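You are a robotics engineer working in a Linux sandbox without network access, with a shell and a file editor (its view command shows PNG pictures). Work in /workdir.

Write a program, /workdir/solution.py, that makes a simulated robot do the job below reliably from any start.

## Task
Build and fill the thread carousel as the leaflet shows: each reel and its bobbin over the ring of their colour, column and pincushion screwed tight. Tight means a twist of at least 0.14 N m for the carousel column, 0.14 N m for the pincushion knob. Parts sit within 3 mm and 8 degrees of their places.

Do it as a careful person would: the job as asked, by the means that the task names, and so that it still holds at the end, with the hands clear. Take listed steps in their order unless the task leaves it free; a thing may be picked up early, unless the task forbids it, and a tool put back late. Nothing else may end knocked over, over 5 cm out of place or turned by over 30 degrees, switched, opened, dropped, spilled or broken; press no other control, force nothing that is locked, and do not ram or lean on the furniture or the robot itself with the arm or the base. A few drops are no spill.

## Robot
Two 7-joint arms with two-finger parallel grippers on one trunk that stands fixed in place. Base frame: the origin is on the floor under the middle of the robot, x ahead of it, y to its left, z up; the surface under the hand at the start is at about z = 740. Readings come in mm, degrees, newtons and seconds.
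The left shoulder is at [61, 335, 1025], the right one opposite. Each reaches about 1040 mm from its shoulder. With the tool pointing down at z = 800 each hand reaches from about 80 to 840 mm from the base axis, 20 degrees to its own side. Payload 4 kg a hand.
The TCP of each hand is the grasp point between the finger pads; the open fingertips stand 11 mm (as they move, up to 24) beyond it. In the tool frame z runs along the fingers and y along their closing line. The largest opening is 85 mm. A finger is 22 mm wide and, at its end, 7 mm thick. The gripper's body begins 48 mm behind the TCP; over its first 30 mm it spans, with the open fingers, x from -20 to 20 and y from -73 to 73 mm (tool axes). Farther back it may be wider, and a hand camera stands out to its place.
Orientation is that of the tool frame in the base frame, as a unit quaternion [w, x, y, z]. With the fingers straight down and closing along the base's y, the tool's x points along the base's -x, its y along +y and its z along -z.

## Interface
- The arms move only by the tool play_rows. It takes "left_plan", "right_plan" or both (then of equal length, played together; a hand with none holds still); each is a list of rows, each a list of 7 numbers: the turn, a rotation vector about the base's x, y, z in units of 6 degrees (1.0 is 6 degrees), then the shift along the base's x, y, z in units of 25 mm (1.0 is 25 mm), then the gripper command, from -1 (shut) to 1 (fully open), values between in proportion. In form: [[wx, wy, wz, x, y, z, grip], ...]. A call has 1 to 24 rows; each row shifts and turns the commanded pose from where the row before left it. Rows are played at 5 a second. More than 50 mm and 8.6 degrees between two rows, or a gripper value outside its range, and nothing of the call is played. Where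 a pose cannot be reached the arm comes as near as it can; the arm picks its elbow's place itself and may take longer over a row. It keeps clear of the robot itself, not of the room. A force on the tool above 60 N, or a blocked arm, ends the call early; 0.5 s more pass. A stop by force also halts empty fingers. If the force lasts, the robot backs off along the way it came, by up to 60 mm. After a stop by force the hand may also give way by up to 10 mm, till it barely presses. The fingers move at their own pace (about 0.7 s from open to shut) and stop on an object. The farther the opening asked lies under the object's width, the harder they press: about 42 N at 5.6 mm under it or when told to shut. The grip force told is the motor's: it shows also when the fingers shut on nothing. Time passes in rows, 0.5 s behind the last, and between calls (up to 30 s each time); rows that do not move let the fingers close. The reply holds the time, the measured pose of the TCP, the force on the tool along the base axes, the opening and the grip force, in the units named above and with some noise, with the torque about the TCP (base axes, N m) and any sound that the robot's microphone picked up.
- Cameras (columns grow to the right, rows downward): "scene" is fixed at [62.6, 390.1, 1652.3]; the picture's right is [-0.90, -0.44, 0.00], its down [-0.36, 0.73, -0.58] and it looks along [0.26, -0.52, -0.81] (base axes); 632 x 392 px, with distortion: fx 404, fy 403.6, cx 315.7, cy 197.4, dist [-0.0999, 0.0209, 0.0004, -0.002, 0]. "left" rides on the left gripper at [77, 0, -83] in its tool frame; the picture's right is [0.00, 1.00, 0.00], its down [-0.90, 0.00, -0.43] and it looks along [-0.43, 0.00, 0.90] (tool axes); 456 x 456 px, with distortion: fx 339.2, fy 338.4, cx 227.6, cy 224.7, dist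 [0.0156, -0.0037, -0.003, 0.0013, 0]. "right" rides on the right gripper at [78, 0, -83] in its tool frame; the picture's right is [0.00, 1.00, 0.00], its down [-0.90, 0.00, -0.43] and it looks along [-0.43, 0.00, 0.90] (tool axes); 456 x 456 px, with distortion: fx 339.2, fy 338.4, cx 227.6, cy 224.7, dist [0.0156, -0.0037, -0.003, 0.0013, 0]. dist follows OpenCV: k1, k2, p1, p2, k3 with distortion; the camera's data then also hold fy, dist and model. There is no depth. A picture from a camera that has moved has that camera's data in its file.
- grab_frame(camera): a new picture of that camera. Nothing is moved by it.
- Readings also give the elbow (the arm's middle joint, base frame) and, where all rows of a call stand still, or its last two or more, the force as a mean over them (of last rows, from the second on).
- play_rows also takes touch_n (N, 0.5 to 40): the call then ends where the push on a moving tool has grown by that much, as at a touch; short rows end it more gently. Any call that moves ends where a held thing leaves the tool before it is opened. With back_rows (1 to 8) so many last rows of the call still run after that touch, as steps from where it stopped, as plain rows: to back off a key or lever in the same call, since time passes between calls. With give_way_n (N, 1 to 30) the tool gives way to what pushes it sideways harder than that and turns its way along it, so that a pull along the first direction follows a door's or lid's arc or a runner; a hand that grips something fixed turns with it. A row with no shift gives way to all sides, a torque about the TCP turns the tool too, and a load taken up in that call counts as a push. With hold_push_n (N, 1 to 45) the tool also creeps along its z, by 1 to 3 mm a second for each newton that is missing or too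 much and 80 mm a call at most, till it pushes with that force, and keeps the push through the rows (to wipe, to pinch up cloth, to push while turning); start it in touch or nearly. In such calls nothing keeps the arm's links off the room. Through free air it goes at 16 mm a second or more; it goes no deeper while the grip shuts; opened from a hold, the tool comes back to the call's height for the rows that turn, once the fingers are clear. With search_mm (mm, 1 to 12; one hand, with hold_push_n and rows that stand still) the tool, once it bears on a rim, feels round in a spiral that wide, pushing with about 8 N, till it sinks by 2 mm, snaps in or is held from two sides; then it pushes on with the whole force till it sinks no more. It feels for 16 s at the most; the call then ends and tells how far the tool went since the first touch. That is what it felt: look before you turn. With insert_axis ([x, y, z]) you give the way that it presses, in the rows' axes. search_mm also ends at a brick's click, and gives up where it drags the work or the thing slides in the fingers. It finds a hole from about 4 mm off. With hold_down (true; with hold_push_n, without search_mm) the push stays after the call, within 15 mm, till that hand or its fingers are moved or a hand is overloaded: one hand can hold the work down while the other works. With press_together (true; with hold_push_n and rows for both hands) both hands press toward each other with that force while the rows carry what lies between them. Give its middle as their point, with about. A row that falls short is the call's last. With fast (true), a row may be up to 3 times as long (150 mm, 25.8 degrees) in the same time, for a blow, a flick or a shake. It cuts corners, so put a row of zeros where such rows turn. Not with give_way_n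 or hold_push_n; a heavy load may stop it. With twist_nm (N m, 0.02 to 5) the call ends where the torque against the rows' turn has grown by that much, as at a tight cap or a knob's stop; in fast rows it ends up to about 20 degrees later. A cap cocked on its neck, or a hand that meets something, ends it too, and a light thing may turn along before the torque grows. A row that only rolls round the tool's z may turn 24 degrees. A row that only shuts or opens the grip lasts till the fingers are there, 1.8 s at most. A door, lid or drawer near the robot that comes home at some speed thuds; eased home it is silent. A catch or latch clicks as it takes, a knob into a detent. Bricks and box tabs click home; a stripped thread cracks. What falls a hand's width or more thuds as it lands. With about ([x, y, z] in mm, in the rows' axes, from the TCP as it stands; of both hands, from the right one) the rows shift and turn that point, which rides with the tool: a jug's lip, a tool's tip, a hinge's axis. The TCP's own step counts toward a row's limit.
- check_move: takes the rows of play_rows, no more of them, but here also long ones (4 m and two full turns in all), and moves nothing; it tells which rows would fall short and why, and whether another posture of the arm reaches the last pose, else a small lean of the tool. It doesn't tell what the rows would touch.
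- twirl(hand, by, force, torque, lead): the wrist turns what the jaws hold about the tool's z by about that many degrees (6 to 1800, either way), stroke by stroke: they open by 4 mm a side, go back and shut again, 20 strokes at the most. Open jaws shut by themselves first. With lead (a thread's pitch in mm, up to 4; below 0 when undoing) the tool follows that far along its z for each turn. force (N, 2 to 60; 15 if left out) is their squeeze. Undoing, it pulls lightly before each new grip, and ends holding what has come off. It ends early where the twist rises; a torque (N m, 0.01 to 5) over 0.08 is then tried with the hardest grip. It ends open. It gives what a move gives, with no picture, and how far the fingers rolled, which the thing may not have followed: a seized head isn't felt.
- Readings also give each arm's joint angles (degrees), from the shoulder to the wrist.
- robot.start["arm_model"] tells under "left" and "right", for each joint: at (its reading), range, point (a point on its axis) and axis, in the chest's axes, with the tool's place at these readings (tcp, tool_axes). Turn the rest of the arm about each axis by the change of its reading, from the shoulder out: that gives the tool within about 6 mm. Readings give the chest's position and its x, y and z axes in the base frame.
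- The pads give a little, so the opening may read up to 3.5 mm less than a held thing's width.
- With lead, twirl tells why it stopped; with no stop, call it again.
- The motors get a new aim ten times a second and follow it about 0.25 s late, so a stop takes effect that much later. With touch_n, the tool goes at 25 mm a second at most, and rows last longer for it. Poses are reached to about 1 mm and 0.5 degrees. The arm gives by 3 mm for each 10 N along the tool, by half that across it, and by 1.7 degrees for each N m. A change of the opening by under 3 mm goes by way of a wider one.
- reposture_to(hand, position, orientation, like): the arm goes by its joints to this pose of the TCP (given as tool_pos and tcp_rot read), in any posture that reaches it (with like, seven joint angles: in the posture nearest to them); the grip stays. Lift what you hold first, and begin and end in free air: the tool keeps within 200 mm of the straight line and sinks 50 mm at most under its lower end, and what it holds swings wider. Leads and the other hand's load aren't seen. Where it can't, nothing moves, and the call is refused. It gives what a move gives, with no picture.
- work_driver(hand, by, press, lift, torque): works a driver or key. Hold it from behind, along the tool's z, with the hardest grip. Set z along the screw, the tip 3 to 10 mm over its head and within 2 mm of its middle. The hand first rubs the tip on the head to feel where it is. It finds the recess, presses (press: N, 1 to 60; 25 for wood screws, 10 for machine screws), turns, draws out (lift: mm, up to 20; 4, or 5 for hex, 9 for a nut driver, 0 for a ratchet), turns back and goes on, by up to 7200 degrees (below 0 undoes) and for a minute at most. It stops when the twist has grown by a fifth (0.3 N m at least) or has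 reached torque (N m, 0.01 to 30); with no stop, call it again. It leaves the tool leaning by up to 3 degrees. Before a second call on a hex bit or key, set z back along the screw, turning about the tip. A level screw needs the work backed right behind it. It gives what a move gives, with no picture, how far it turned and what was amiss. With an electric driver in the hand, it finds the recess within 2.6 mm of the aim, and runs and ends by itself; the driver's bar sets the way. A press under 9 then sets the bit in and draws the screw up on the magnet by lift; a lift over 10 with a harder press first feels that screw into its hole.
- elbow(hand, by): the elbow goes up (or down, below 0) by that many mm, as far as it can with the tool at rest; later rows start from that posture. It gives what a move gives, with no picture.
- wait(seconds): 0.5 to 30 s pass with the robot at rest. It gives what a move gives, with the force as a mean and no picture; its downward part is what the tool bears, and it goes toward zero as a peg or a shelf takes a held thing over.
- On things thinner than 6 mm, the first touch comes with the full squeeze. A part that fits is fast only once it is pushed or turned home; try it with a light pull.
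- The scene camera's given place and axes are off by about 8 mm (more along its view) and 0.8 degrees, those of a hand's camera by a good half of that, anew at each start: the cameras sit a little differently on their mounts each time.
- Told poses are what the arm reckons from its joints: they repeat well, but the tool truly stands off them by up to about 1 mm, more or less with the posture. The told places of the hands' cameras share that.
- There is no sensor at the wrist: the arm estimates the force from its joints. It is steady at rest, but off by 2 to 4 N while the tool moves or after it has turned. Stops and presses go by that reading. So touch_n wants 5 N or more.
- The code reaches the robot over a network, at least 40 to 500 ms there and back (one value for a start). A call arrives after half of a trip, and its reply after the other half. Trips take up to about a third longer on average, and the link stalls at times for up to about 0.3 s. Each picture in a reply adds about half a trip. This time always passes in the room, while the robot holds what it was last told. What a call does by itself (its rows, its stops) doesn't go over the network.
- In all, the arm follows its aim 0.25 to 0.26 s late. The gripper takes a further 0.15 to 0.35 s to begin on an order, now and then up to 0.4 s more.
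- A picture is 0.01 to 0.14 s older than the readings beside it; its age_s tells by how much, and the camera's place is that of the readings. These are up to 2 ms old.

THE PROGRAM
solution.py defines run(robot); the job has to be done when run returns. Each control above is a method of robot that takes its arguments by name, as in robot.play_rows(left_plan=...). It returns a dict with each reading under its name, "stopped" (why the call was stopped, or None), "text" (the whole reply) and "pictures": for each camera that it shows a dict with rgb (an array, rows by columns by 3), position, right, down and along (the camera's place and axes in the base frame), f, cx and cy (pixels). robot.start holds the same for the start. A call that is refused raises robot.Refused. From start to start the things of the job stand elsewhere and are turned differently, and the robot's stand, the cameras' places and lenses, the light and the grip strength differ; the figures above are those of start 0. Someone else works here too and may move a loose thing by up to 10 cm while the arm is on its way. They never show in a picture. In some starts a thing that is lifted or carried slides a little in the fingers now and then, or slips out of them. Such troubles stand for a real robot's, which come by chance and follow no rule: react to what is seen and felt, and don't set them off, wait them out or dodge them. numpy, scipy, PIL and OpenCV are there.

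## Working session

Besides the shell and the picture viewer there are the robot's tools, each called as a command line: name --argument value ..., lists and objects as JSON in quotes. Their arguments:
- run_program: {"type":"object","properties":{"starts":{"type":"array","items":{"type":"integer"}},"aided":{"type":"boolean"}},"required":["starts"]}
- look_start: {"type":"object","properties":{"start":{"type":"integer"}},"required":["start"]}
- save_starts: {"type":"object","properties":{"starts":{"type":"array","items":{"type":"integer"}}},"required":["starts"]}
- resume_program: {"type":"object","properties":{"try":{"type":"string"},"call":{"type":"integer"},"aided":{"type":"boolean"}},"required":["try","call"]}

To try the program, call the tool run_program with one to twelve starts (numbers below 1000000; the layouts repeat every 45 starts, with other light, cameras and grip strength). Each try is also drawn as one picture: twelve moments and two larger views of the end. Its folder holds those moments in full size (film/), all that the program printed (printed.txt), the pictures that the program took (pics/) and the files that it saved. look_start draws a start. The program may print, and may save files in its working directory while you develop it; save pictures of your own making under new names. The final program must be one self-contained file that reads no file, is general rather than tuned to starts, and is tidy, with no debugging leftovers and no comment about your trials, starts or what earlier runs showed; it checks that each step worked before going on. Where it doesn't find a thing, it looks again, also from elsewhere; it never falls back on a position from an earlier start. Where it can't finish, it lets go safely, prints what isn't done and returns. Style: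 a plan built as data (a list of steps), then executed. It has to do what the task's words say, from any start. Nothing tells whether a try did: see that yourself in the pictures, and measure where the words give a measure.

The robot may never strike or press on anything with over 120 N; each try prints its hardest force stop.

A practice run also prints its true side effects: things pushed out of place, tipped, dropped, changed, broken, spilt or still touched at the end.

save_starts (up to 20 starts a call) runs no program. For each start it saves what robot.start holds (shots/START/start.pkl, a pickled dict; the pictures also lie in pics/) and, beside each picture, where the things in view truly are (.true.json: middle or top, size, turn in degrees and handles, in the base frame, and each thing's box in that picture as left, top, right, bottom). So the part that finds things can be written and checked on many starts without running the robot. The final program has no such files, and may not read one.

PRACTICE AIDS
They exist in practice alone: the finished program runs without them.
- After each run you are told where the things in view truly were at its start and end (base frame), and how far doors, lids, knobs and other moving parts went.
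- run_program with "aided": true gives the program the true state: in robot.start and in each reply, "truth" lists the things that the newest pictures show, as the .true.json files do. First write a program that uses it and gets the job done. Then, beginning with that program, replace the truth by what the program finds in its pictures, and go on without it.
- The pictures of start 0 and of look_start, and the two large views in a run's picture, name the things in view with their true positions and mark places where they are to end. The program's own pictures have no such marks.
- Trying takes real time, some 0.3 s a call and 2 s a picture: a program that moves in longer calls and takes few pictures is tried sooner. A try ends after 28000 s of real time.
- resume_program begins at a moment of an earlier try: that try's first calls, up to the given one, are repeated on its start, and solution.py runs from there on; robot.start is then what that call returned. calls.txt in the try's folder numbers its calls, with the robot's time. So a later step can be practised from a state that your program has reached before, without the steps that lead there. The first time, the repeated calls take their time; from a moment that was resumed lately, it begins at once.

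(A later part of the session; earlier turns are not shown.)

View /workdir/tmp/a.png

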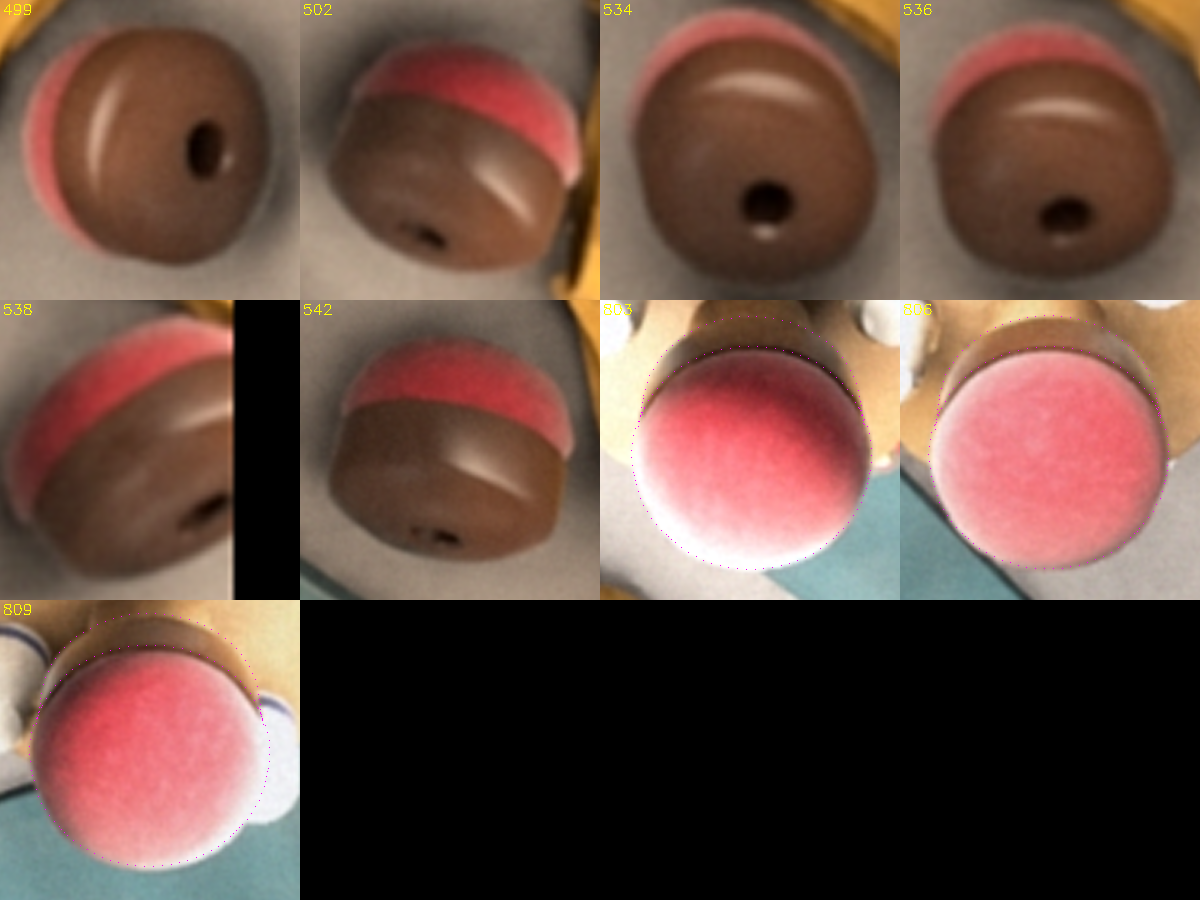

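```bash
cd /workdir; wc -l src/*.py; cat src/a_shapes.py src/b_vision.py
```

```text
  286 src/a_shapes.py
  359 src/b_vision.py
  208 src/c_bench.py
  157 src/d_arm.py
  181 src/e_planner.py
  479 src/f_job.py
 1670 total
"""Build and fill the thread carousel. Lengths are in mm, angles in degrees, forces in N."""
import contextlib
import copy
import functools
import itertools
from collections import namedtuple

import cv2
import numpy as np
from scipy.spatial.distance import cdist
from scipy.spatial.transform import Rotation

TABLE = 740.0
MAT = 9.0
COLOURS = ("green", "blue", "red", "yellow")  # the rings, anticlockwise from above
RING_RADIUS = 62.0
STUD_RADIUS = 32.0
UP = np.array([0.0, 0.0, 1.0])


class Mishap(Exception):
    """Something did not go as planned."""


# ---------------------------------------------------------------- geometry

def norm(v):
    return np.sqrt(np.einsum("...i,...i", v, v))


def unit(v):
    return v / np.maximum(norm(v), 1e-9)[..., None]


def turn(vector):
    return Rotation.from_rotvec(vector, degrees=True).as_matrix()


def turn_of(matrix):
    return Rotation.from_matrix(matrix).as_rotvec(degrees=True)


def toward(angle):
    return np.stack([np.cos(np.radians(angle)), np.sin(np.radians(angle)), np.zeros(np.shape(angle))], -1)


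def bearing(v):
    return np.degrees(np.arctan2(v[..., 1], v[..., 0]))


def wrap(angle, period=360):
    return (angle + period / 2) % period - period / 2


def angle_between(a, b):
    return np.degrees(np.arccos(np.clip((unit(a) * unit(b)).sum(-1), -1, 1)))


def aligning(a, b):
    """The least turn that takes one direction to another."""
    return turn(unit(np.cross(a, b)) * angle_between(a, b))


def tilted(direction, tilt):
    """The turn that tips the vertical toward a compass direction."""
    return turn(tilt * toward(direction + 90))


def ramp(value, zero, one):
    return np.clip((value - zero) / (one - zero), 0, 1)


def grid(*axes):
    return np.stack(np.meshgrid(*axes, indexing="ij"), -1).reshape(-1, len(axes))


# ---------------------------------------------------------------- the parts' shapes

class Lathe:
    """A turned body. Each profile point is (radius, height, colour of the face that follows)."""

    def __init__(self, profile, at=(0, 0, 0)):
        self.at = np.array(at, float)
        self.rz = np.array([p[:2] for p in profile], float)
        self.step = np.roll(self.rz, -1, 0) - self.rz
        self.normal = unit(self.step[:, ::-1] * [1, -1])
        paint = [p[2] for p in profile]
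        self.sharp = np.array([paint[i] != paint[i - 1] or self.normal[i] @ self.normal[i - 1] < 0.6
                               for i in range(len(paint))])
        self.low = np.array([0, self.rz[:, 1].min() - 10])
        self.high = self.rz.max(0) + 10
        cells = grid(*(np.arange(a, b + 0.4, 0.25) for a, b in zip(self.low, self.high)))
        mirrored = np.vstack([self.rz, self.rz[::-1] * [-1, 1]]).astype(np.float32)
        depth = [-cv2.pointPolygonTest(mirrored, (r + 0.01, z), True) for r, z in cells.tolist()]
        self.field = np.array(depth, np.float32).reshape(len(np.unique(cells[:, 0])), -1)
        area = (2 * self.rz[:, 0] + self.step[:, 0]) * norm(self.step) * np.pi
        count = int(np.clip(area.sum() / 12, 12, 260))
        spread = (np.arange(count) + 0.5) / count * area.sum()
        face = np.searchsorted(np.cumsum(area), spread)
        share = (spread - np.cumsum(area)[face]) / area[face] + 1
        r, z = (self.rz[face] + share[:, None] * self.step[face]).T
        c, s = np.cos(np.arange(count) * 2.4), np.sin(np.arange(count) * 2.4)
        nr, nz = self.normal[face].T
        self.skin = (np.c_[r * c, r * s, z] + self.at, np.c_[nr * c, nr * s, nz] * area.sum() / count,
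                     np.array(paint)[face])

    def distance(self, points):
        q = points - self.at
        rz = np.stack([np.hypot(q[..., 0], q[..., 1]), q[..., 2]], -1)
        near = np.clip(rz, self.low, self.high)
        cell = ((near - self.low) * 4 + 0.5).astype(int)
        return self.field[cell[..., 0], cell[..., 1]] + norm(rz - near)

    def edges(self, eye, spacing):
        """Points and directions of the creases and contours that face the eye."""
        e = eye - self.at
        r, z = self.rz.T
        counts = np.where(r > 0, np.clip(2 * np.pi * r / spacing, 10, 120), 0).astype(int)
        i = np.repeat(np.arange(len(r)), counts)
        a = np.arange(len(i)) * 2 * np.pi / counts[i]
        c, s = np.cos(a), np.sin(a)
        before, after = (self.normal[j, 0] * (e[0] * c + e[1] * s - r[i]) + self.normal[j, 1] * (e[2] - z[i]) > 0
                         for j in (i - 1, i))
        shown = np.where(self.sharp[i], before | after, before ^ after)
        points, along = np.c_[r[i] * c, r[i] * s, z[i]][shown], np.c_[-s, c, 0 * a][shown]
        nr, nz = self.normal.T
        graze = (r - nz * (e[2] - z) / np.maximum(nr, 0.05)) / max(np.hypot(e[0], e[1]), 1e-6)
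        counts = np.where((nr > 0.05) & (abs(graze) < 1), 2 * np.round(norm(self.step) / spacing), 0).astype(int)
        i = np.repeat(np.arange(len(r)), counts)
        k = np.arange(len(i))
        rr, zz = (self.rz[i] + ((k % counts[i] // 2 * 2 + 1) / counts[i])[:, None] * self.step[i]).T
        a = np.arctan2(e[1], e[0]) + np.arccos(graze[i]) * (-1) ** k
        c, s = np.cos(a), np.sin(a)
        return (np.vstack([points, np.c_[rr * c, rr * s, zz]]) + self.at,
                np.vstack([along, np.c_[-nz[i] * c, -nz[i] * s, nr[i]]]))


class Block:
    """A box that stands on its frame's origin; only its top is looked for."""

    def __init__(self, size, paint):
        self.half = np.array(size) / 2
        self.low, self.high = np.array([0, -10]), np.array([norm(self.half[:2]), size[2]]) + 10
        self.at = np.zeros(3)
        top = grid(np.linspace(-0.8, 0.8, 7), np.linspace(-0.95, 0.95, 11), [2]) * self.half
        self.skin = (top, np.tile(UP, (len(top), 1)), np.array([paint] * len(top)))

    def distance(self, points):
        out = abs(points - self.half * UP) - self.half
        return norm(np.maximum(out, 0)) + np.minimum(out.max(-1), 0)

    def edges(self, eye, spacing):
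        x, y = (np.linspace(-1, 1, int(np.clip(2 * h / spacing, 4, 50))) for h in self.half[:2])
        points = np.vstack([grid(x, [-1, 1], [2]), grid([-1, 1], y, [2])]) * self.half
        return points, np.repeat(np.eye(3)[:2], [2 * len(x), 2 * len(y)], 0)


class Shape:
    """A main body, with details (rings, dots, studs) that repeat every `period` degrees.

    `tilts` are the ways it may come to rest; `grip` is the width at which the fingers take it and the
    stretch of its axis along which they may.
    """

    def __init__(self, body, paint, tilts=(0,), grip=None, details=(), period=0, reversible=False):
        self.bodies = [body, *details]
        self.paint, self.tilts, self.grip = paint, tilts, grip
        self.period, self.reversible = period, reversible
        self.radius, self.height = body.high - 10


def make_shapes():
    foot = Lathe([(0, 0, None), (75, 0, None), (75, 12, "brown"), (66, 18.5, "brown"), (5, 20, None), (5, 56, None),
                  (4, 56.5, None), (4, 67, None), (3, 68, "steel"), (0, 68, None)])
    washer = Lathe([(5.3, 0, "white"), (16, 0, None), (16, 4.7, "white"), (5.3, 4.7, None)])
    large = Lathe([(5.4, 0, "wood"), (82, 0, "wood"), (82, 14, "wood"), (16, 14, "wood"), (16, 29.5, "wood"),
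                   (5.4, 29.5, None)])
    rings = []
    for k, colour in enumerate(COLOURS):
        rings.append(Lathe([(0, 13.5, None), (19.3, 14.1, colour), (11.9, 14.1, "wood"), (3.2, 14.1, None),
                            (0, 14.1, None)], RING_RADIUS * toward(90 * k)))
    column = Lathe([(0, 0, "brown"), (13.6, 0, "brown"), (13.6, 9, "brown"), (11.1, 15, "brown"),
                    (12.5, 39, "brown"), (11, 62, "brown"), (13.6, 68, "brown"), (13.6, 73.5, "brown"),
                    (5, 73.5, None), (5, 106, None), (4, 107, None), (4, 117, None), (3, 118, "steel"), (0, 118, None)])
    peg = Lathe([(0, 0, "pale"), (2.1, 0, "pale"), (3, 1.5, "pale"), (3, 82.5, "pale"), (2.1, 84, "pale"),
                 (0, 84, "pale")])
    reel = Lathe([(3.6, 0, "pale"), (5.2, 0, "own"), (12.6, 0, "pale"), (15, 0.3, "pale"), (15, 2.9, "own"),
                  (14.3, 3.2, "own"), (14.3, 50.8, "own"), (15, 51.1, "pale"), (15, 53.7, "pale"),
                  (12.6, 54, "own"), (5.2, 54, "pale"), (3.6, 54, None)])
    bobbin = Lathe([(3.3, 0, "face"), (10.1, 0, "steel"), (10.1, 1, "own"), (10.1, 10.5, "steel"),
                    (10.1, 11.5, "face"), (3.3, 11.5, None)])
    dots = [Lathe([(0, 0, "own"), (2.2, 0, None), (2.2, 11.5, "own"), (0, 11.5, None)], 6.6 * toward(60 * k))
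            for k in range(6)]
    small = Lathe([(5.3, 0, "wood"), (44, 0, "wood"), (44, 8, "wood"), (13, 8, "wood"), (13, 31.7, "wood"),
                   (5.3, 31.7, None)])
    studs = [Lathe([(0, 7, None), (6, 7, None), (6, 8.1, "wood"), (6, 21.5, "wood"), (4.6, 23, "wood"),
                    (0, 23, None)], STUD_RADIUS * toward(120 * k)) for k in range(3)]
    knob = Lathe([(0, 0, None), (13, 0, None), (20, 6, None), (20, 16.7, "red"), (20.6, 20.5, "red"),
                  (19.6, 24.8, "red"), (17.4, 28.5, "red"), (12, 32.7, "red"), (6, 35, "red"), (0, 35.5, "red")])
    thimble = Lathe([(8, 0, "white"), (10, 0, "white"), (9.9, 3.2, "blue"), (9.8, 6.7, "white"),
                     (8.5, 21, "white"), (6.7, 24.5, "white"), (0, 24.5, None), (0, 22, None), (6.5, 21, None)])
    return {
        "mat": Shape(Block((300, 250, MAT), "teal"), "teal"),
        "rack": Shape(Block((28, 220, 16), "brown"), "brown"),
        "foot": Shape(foot, "brown"),
        "washer": Shape(washer, "white", (0, 24), (32, 0, 4.7), reversible=True),
        "large tier": Shape(large, "wood", (0,), (32, 16, 29.5), rings, 360),
        "column": Shape(column, "brown", (0, 90), (27, 62, 73)),
        "peg": Shape(peg, "pale", (0, 90), (6, 56, 83), reversible=True),
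        "reel": Shape(reel, "own", (0, 15, 90), (30, 0, 54), reversible=True),
        "bobbin": Shape(bobbin, "own", (0, 37, 65, 90), (20, 0, 11.5), dots, 60, reversible=True),
        "small tier": Shape(small, "wood", (0, 10), (26, 10, 31.7), studs, 120),
        "knob": Shape(knob, "red", (0, 22, 90), (40, 6, 22)),
        "thimble": Shape(thimble, "white", (0, 30, 65, 94, 180), (19, 0, 21)),
    }


SHAPES = make_shapes()


class Thing:
    """A shape at a pose: `t` is the middle of its underside, the third column of `R` its axis."""

    def __init__(self, kind, colour, R, t, score=0.0):
        self.kind, self.colour, self.shape = kind, colour, SHAPES[kind]
        self.R, self.t, self.score = R, np.array(t, float), score

    def __str__(self):
        return f"{self.colour} {self.kind}" if self.colour else self.kind

    @property
    def axis(self):
        return self.R[:, 2]

    @property
    def tilt(self):
        return angle_between(self.axis, UP)

    @property
    def middle(self):
        return self.point(self.shape.height / 2)

    @property
    def size(self):
        return np.hypot(self.shape.radius, self.shape.height / 2)

    def point(self, height):
        return self.t + height * self.axis

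    def at(self, R, t, score=None):
        return Thing(self.kind, self.colour, R, t, self.score if score is None else score)

    def about_middle(self, R, middle):
        return self.at(R, middle - R[:, 2] * self.shape.height / 2)

    def placed_by(self, R, t):
        """This thing, given in a frame that has the axes R and the origin t."""
        return self.at(R @ self.R, t + R @ self.t)

    def seen_from(self, R, t):
        return self.at(R.T @ self.R, (self.t - t) @ R)

    def take_pose(self, other):
        self.R, self.t, self.score = other.R, other.t, other.score

    def distance(self, points):
        local = (points - self.t) @ self.R
        solid = self.shape.bodies if self.kind == "small tier" else self.shape.bodies[:1]
        return np.min([body.distance(local) for body in solid], 0)


def fingertips(gap):
    """How far the fingertips stand beyond the TCP at an opening."""
    return np.interp(gap, [0, 10, 20, 30, 40, 60, 85], [24.1, 24.4, 24.3, 23.5, 22.5, 19.1, 11])


def gripper_boxes(gap):
    """Low and high corners, in tool axes, of the boxes that hold the fingers and the palm."""
    tip, y = fingertips(gap), gap / 2
    finger = np.array([[(-11, y, tip - 38), (11, y + 7, tip)],
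                       [(-8, y + 7, tip - 45), (8, y + 13.5, tip - 6)],
                       [(-16, y - 1, tip - 60), (16, y + 17, tip - 37)],
                       [(-15, y + 17, tip - 60), (15, min(y + 38, 75), tip - 42)],
                       [(-20, min(y - 1, 12), -90), (20, 62 + 0.3 * y, tip - 60)]])
    other = np.sort(finger * [1, -1, 1], 1)
    return np.concatenate([finger, other, [[(-14, -25, -100), (14, 25, -47)]]])


# ---------------------------------------------------------------- pictures

CAMERA_PLACE = np.array([77.2, 0, -83.2])
CAMERA_AXES = np.array([[0, 1, 0], [-0.9028, 0, -0.43], [-0.43, 0, 0.9028]]).T
DEPTHS = np.r_[1:6:1.0, 6:30:2.5, 30:110:6]
ON_LEVEL = (5, 5, 0.02, 0.05, 0.05, 10)  # the slack of a thing that rests on flat ground
Outline = namedtuple("Outline", "points pixels normals share")


def sample(image, pixels):
    flat = pixels.reshape(-1, 2).astype(np.float32)
    rows = np.zeros((len(flat) // 512 + 1, 512, 2), np.float32)
    rows.reshape(-1, 2)[:len(flat)] = flat
    values = cv2.remap(image, rows, None, cv2.INTER_LINEAR)
    return values.reshape(-1, *image.shape[2:])[:len(flat)].reshape(*pixels.shape[:-1], *image.shape[2:])


class View:
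    """A hand camera's picture, with what is needed to compare shapes with it."""

    def __init__(self, picture, tcp, gap):
        self.rgb = picture["rgb"].astype(np.float32)
        self.focal = np.array([picture["f"], picture["fy"]])
        self.centre = np.array([picture["cx"], picture["cy"]])
        self.lens = np.asarray(picture["dist"], float)
        u, _, v = np.linalg.svd(np.stack([picture["right"], picture["down"], picture["along"]], 1))
        self.tool_R, self.tool_t = u @ v @ CAMERA_AXES.T, np.asarray(tcp, float)
        self.mount(np.zeros(6))
        self.boxes = gripper_boxes(gap) + [[-1.2], [1.2]]
        dx, dy = (cv2.Scharr(self.rgb, -1, a, 1 - a) / 32 for a in (1, 0))
        xx, yy, xy = (dx * dx).sum(2), (dy * dy).sum(2), (dx * dy).sum(2)
        floor = 12 + 0.003 * cv2.blur(self.rgb.max(2), (9, 9)) ** 2
        self.grain = cv2.GaussianBlur(np.dstack([xx - yy, 2 * xy]) / (xx + yy + floor)[..., None], (0, 0), 0.8)
        self.paints, self.load = {}, None

    def mount(self, error):
        """Put the camera where it is on its mount: `error` is a shift and a turn in its own axes."""
        axes = self.tool_R @ CAMERA_AXES
        self.R, self.eye = axes @ turn(error[3:]), self.tool_t + self.tool_R @ CAMERA_PLACE + axes @ error[:3]

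    def from_tool(self):
        """This view, with the tool's frame as its world."""
        view = copy.copy(self)
< truncated lines 340-370 >
...  x, y = np.clip(q[..., 0] / depth, -1.5, 1.5), np.clip(q[..., 1] / depth, -1.5, 1.5)
        k1, k2, p1, p2, k3 = self.lens
        r2 = x * x + y * y
        bulge = 1 + r2 * (k1 + r2 * (k2 + r2 * k3))
        return np.stack([x * bulge + 2 * p1 * x * y + p2 * (r2 + 2 * x * x),
                         y * bulge + p1 * (r2 + 2 * y * y) + 2 * p2 * x * y], -1) * self.focal + self.centre

    def across(self, points, along):
        """Pixels of points on an edge, and the edge's normals in the picture."""
        pixels = self.project(points)
        return pixels, unit(self.project(points + 0.01 * along) - pixels)[:, ::-1] * [-1, 1]

    def scale(self, point):
        return self.focal[0] / max((point - self.eye) @ self.R[:, 2], 30)

    def shows(self, points, others=()):
        """Which points are in the frame, and hidden neither by the fingers nor by other things."""
        pixels = self.project(points)
        u, v = pixels.T
        shown = (u > 3) & (v > 3) & (u < self.rgb.shape[1] - 4) & (v < self.rgb.shape[0] - 4)
        rays = points - self.eye
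        low = np.flatnonzero(shown & (v > self.centre[1] - 10))
        if len(low):
            slopes = 1 / (rays[low] @ self.tool_R + 1e-9).T[:, None]
            a, b = (self.boxes - (self.eye - self.tool_t) @ self.tool_R).transpose(1, 2, 0)[..., None] * slopes
            enter, leave = np.minimum(a, b).max(0), np.maximum(a, b).min(0)
            shown[low] = ~((enter < leave) & (enter < 1) & (leave > 0)).any(0)
        others = [*others, self.load] if self.load else others
        return shown & self.sees_past(points, others) if others else shown

    def sees_past(self, points, others):
        rays = points - self.eye
        shown = np.ones(len(points), bool)
        length, rays = norm(rays), unit(rays)
        for other in others:
            passing = rays @ (other.middle - self.eye)
            chord = other.size ** 2 - norm(other.middle - self.eye) ** 2 + passing ** 2
            near = np.flatnonzero(shown & (chord > 0) & (passing - other.size < length - 1))
            if len(near):
                reach = passing[near, None] + np.sqrt(chord[near, None]) * np.linspace(-1, 1, int(other.size / 2) + 8)
                reach = np.minimum(reach, length[near, None] - 1.5)
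                shown[near] = other.distance(self.eye + rays[near, None] * reach[..., None]).min(1) > -0.3
        return shown

    def steps(self, pixels, normals, reach):
        """The colour gradient along each normal, and the offsets at which it is taken."""
        offsets = np.arange(-reach - 1.5, reach + 1.51, 0.25)
        lines = pixels[:, None] + offsets[:, None] * normals[:, None]
        side = (normals[:, ::-1] * [0.8, -0.8])[:, None]
        profile = sample(self.rgb, np.stack([lines - side, lines, lines + side])).mean(0)
        return norm(profile[:, 6:] - profile[:, :-6]) / 1.5, offsets[3:-3]


def nearest_edge(gradient, offsets, reach):
    """For each row of gradients, the offset and the height of its best peak."""
    inner = gradient[:, 1:-1]
    peaks = inner * (inner >= gradient[:, 2:]) * (inner >= gradient[:, :-2]) * (abs(offsets[1:-1]) <= reach)
    best = (peaks * np.exp(-0.5 * (offsets[1:-1] / reach) ** 2)).argmax(1)
    height = peaks[np.arange(len(best)), best]
    weight = np.maximum(gradient - 0.7 * height[:, None], 0) * (abs(offsets - offsets[best + 1, None]) < 1.2)
    return weight @ offsets / (weight.sum(1) + 1e-9), height


def solve(misfit, x, stiffness, softness, rounds=3):
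    """Robust Gauss-Newton: shrink the weighted misfits, while `stiffness` holds x toward zero."""
    for _ in range(rounds):
        r, weight = misfit(x)
        slope = np.stack([misfit(x + d)[0] - r for d in np.eye(len(x)) * 0.01], 1) / 0.01
        weighted = slope.T * weight / (1 + (r / softness) ** 2)
        x = x - np.linalg.solve(weighted @ slope + stiffness, weighted @ r + stiffness @ x)
    return x


def agreement(grain, pixels, normals):
    """How well the edges at these pixels run square to the normals, summed."""
    wanted = np.c_[normals[:, 0] ** 2 - normals[:, 1] ** 2, 2 * normals[:, 0] * normals[:, 1]]
    return (sample(grain, pixels) * wanted).sum((-1, -2))


def calibrate(views):
    """A camera's error on its mount, from the edges of the open finger pads, and its white."""
    lines = [((11, 49.25, -1), (11, 49.25, -24.5), 14), ((11, 44.16, 6), (11, 44.16, -24.5), 16),
             ((-11, 42.65, 5), (-11, 42.65, -20.5), 14), ((6, 42.65, 11), (-6, 42.65, 11), 8),
             ((11, 44.7, 7.65), (11, 48.2, 7.65), 4), ((11, 44.9, -26.5), (11, 48.5, -26.5), 5),
             ((10, 44.16, -26.5), (6.5, 44.16, -26.5), 3)]
    points = np.vstack([np.linspace(a, b, n) * [1, side, 1] for side in (1, -1) for a, b, n in lines])
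    along = np.vstack([np.tile(np.subtract(b, a), (n, 1)) * [1, side, 1] for side in (1, -1) for a, b, n in lines])
    first = views[0]

    def pads(error):
        first.mount(error)
        return first.across(points @ first.tool_R.T + first.tool_t, along @ first.tool_R.T)

    grain = cv2.GaussianBlur(np.mean([view.grain for view in views], 0), (0, 0), 0.6)
    shifts = grid(np.arange(-51, 52, 1.5), np.arange(-51, 52, 1.5))[:, None]
    trials = []
    for x, z in grid([-7, 0, 7], np.arange(-15, 16, 1.5)):
        pixels, normals = pads(np.array([x, 0, z, 0, 0, 0]))
        scores = agreement(grain, pixels[::2] + shifts, normals[::2])
        trials.append((scores.max(), pixels + shifts[scores.argmax()]))
    goal = max(trials, key=lambda trial: trial[0])[1]
    error = solve(lambda x: ((pads(x)[0] - goal).ravel(), 1), np.zeros(6), np.diag([0, 0, 0, 900, 900, 900]), 50)
    for reach, held in ((4, 9), (3, 9), (2, 1), (2, 0.3)):
        pixels, normals = pads(error)
        steps = [view.steps(pixels, normals, reach) for view in views]
        gradient = np.mean([g / np.maximum(g.max(1, keepdims=True), 12) for g, _ in steps], 0)
        offset, height = nearest_edge(gradient, steps[0][1], reach)
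        goal = pixels + offset[:, None] * normals
        error = solve(lambda x: (((pads(x)[0] - goal) * normals).sum(1), height ** 2), error,
                      np.diag([0, 0, 0, held, held, held]), 0.2 * reach)
    colours = np.vstack([view.rgb[:230:4, ::4].reshape(-1, 3) for view in views])
    colours = colours[(colours.max(1) > 35) & (colours.max(1) < 245)]
    white = np.mean([view.rgb[390:430, np.r_[:30, -30:0]].mean((0, 1)) for view in views], 0)
    for limit in (0.2, 0.12, 0.08):
        balanced = colours / white
        greys = colours[np.ptp(balanced, axis=1) < limit * balanced.max(1)]
        white = np.median(greys / greys.mean(1, keepdims=True), 0)
    return error, white


# ---------------------------------------------------------------- matching shapes with pictures

def unhidden(thing, points, view, others):
    """Which of a thing's own points (in its frame) the view can see."""
    rays = unit((view.eye - thing.t) @ thing.R - points)
    depths = DEPTHS[DEPTHS < 2 * thing.size]
    solid = thing.shape.bodies if thing.kind == "small tier" else thing.shape.bodies[:1]
    free = np.all([body.distance(points[:, None] + rays[:, None] * depths[:, None]).min(1) > -0.3
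                   for body in solid], 0)
    shown = free.copy()
    shown[free] = view.shows(points[free] @ thing.R.T + thing.t, others)
    return shown, shown.sum() / max(free.sum(), 1)


def outline(thing, view, others, plain=False):
    eye = (view.eye - thing.t) @ thing.R
    spacing = max(2.5 / view.scale(thing.middle), thing.size / 18)
    edges = [body.edges(eye, spacing) for body in thing.shape.bodies[:1 if plain else None]]
    points, along = (np.vstack(column) for column in zip(*edges))
    shown, share = unhidden(thing, points, view, others)
    pixels, normals = view.across(points[shown] @ thing.R.T + thing.t, along[shown] @ thing.R.T)
    return Outline(points[shown], pixels, normals, share)


def evidence(thing, view, others, moves, plain):
    """How well the view bears the thing out, after each of these moves; and how much of it shows."""
    line = outline(thing, view, others, plain)
    if len(line.points) < 8:
        return np.zeros(len(moves)), 0
    shifts = (view.project(thing.middle + moves) - view.project(thing.middle))[:, None]
    edges = agreement(view.grain, line.pixels + shifts, line.normals) / len(line.points)
    points, normals, paints = (np.concatenate(column) for column in
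                               zip(*(body.skin for body in thing.shape.bodies[:1 if plain else None])))
    weight = (normals * unit((view.eye - thing.t) @ thing.R - points)).sum(1)
    facing = np.flatnonzero(weight > 0)
    facing = facing[unhidden(thing, points[facing], view, others)[0]]
    pixels, paints, weight = view.project(points[facing] @ thing.R.T + thing.t), paints[facing], weight[facing]
    inside, total = 0, 1e-6
    for paint in set(paints) - {None, "steel"}:
        these = paints == paint
        image = view.paints[thing.colour if paint in ("own", "face") else paint]
        found = sample(image, pixels[these] + shifts) @ weight[these] / weight[these].sum()
        worth = np.sqrt(weight[these].sum())
        inside, total = inside + worth * (np.minimum(3 * found, 1) if paint == "face" else found), total + worth
    hull = cv2.convexHull(line.pixels.astype(np.float32))[:, 0]
    rim = hull + unit(hull - hull.mean(0)) * 4
    spill = sample(view.paints[thing.colour or thing.shape.paint], rim + shifts).mean(1)
    return edges + 0.5 * inside / total - (0.1 if thing.kind == "peg" else 0.3) * spill * line.share ** 4, line.share


def best_move(thing, views, others, moves, plain=False):
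    """The thing after the move that suits the views best, with its score."""
    scores, shares = zip(*(evidence(thing, view, others, moves, plain) for view in views))
    total = np.dot(shares, scores) / (sum(shares) + 0.15)
    return thing.at(thing.R, thing.t + moves[total.argmax()], total.max())


def score(thing, views, others):
    return best_move(thing, views, others, np.zeros((1, 3))).score


def best_of(things):
    return max(things, key=lambda thing: thing.score)


def level_moves(span, step):
    ticks = np.arange(-(span // step), span // step + 1) * step
    return grid(ticks, ticks, [0])


def refine(thing, views, others, slack, prior=None, axes=np.eye(3), reaches=(3, 2, 1.5)):
    """Fit the pose to the edges. `slack` tells how far it may shift along and turn about `axes`."""
    prior = prior or thing
    stiffness = np.diag(1 / np.square(slack, dtype=float))
    x = np.r_[(thing.middle - prior.middle) @ axes, turn_of(thing.R @ prior.R.T) @ axes]

    def posed(x):
        return prior.about_middle(turn(axes @ x[3:]) @ prior.R, prior.middle + axes @ x[:3])

    for reach in reaches:
        found = []
        for view in views:
            line = outline(posed(x), view, others)
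            if len(line.points) >= 8:
                offset, height = nearest_edge(*view.steps(line.pixels, line.normals, reach), reach)
                weight = height ** 2 / (height ** 2 + 36) * min(1, 60 / len(height)) * 2
                found.append((view, line, line.pixels + offset[:, None] * line.normals, weight))

        def misfit(x):
            trial = posed(x)
            return (np.concatenate([((view.project(line.points @ trial.R.T + trial.t) - goal) * line.normals).sum(1)
                                    for view, line, goal, _ in found]), np.concatenate([f[3] for f in found]))

        if found:
            x = solve(misfit, x, stiffness, 0.4 * reach, 2)
    return best_move(posed(x), views, others, np.zeros((1, 3)))


def best_spin(thing, views, others):
    """Turn a thing about its axis till its rings, dots or studs match."""
    period = thing.shape.period
    if not period:
        return thing
    step = min(12, 300 / thing.shape.radius)
    moves = level_moves(1, 1)
    return best_of(best_move(thing.at(thing.R @ turn(a * UP), thing.t), views, others, moves)
                   for a in wrap(np.arange(0, period, step), period))


def best_views(views, point, others, count):
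    """The views that show most of the space round a point, the nearest first."""
    probes = point + grid([-14, 0, 14], [-14, 0, 14], [8])
    worth = [view.shows(probes, others).mean() * view.scale(point) for view in views]
    return [views[i] for i in np.argsort(worth)[::-1][:count] if worth[i] > 0]


def track(thing, views, others, span, slack):
    """The pose of a thing that is known but for a small shift on the level."""
    pixel = 1 / max(view.scale(thing.middle) for view in views)
    return refine(best_move(thing, views, others, level_moves(span, max(pixel, span / 12))), views, others, slack)


def best_lean(thing, hole, views, others):
    """The pose of a thing that stands loosely in a hole."""
    leans = [lean for lean in level_moves(6, 1) if norm(lean) < 5.7]
    rough = best_of(best_move(thing.at(turn(lean), hole), views, others, level_moves(1.4, 0.7)) for lean in leans)
    return refine(rough, views, others, (1, 1, 0.1, 1, 1, 1), reaches=(2, 1.5))


def rest_poses(thing, spot, floors, tilts):
    """The ways in which the thing may rest at a spot, on floors of these heights."""
    shape = thing.shape
    for tilt in tilts:
        lying = 85 < tilt < 100
        if tilt and not lying and tilt < 180 and len(floors) == 1:
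            continue
        step = 360 if tilt in (0, 180) else 45 if tilt < 45 else min(30, 500 / shape.height)
        for direction in np.arange(0, 180 if lying and shape.reversible else 360, step):
            R = tilted(direction, tilt)
            lowest = ((shape.bodies[0].skin[0] - shape.height / 2 * UP) @ R[2]).min()
            for floor in floors if lying or tilt in (0, 180) else floors[:1]:
                yield thing.about_middle(R, np.r_[spot[:2], floor - lowest])


def locate(thing, spot, views, others, floors, span, tilts=None, keep=3):
    """The resting pose near a spot that suits the views best."""
    pixel = 1 / max(view.scale(spot) for view in views)
    moves = level_moves(span, max(1.5 * pixel, span / 10))
    trials = [best_move(pose, views, others, moves, plain=True)
              for pose in rest_poses(thing, spot, floors, tilts or thing.shape.tilts)]
    trials.sort(key=lambda t: -t.score)
    chosen = trials[:keep] + [t for t in trials[keep:] if t.tilt < 1][:1]
    results = []
    for trial in chosen:
        if 85 < trial.tilt < 100 and thing.shape.height > 80:
            trial = best_move(trial, views, others, np.arange(-45, 45)[:, None] * trial.axis, plain=True)
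        trial = best_move(trial, views, others, level_moves(2 * pixel, pixel), plain=True)
        trial = best_spin(trial, views, others)
        if abs(wrap(trial.tilt, 90)) < 1:
            results.append(refine(trial, views, others, ON_LEVEL))
            results[-1].score += 0.02
        if 1 < trial.tilt < 179:
            results.append(refine(trial, views, others, (5, 5, 1.5, 8, 8, 10)))
    return best_of(results)
```

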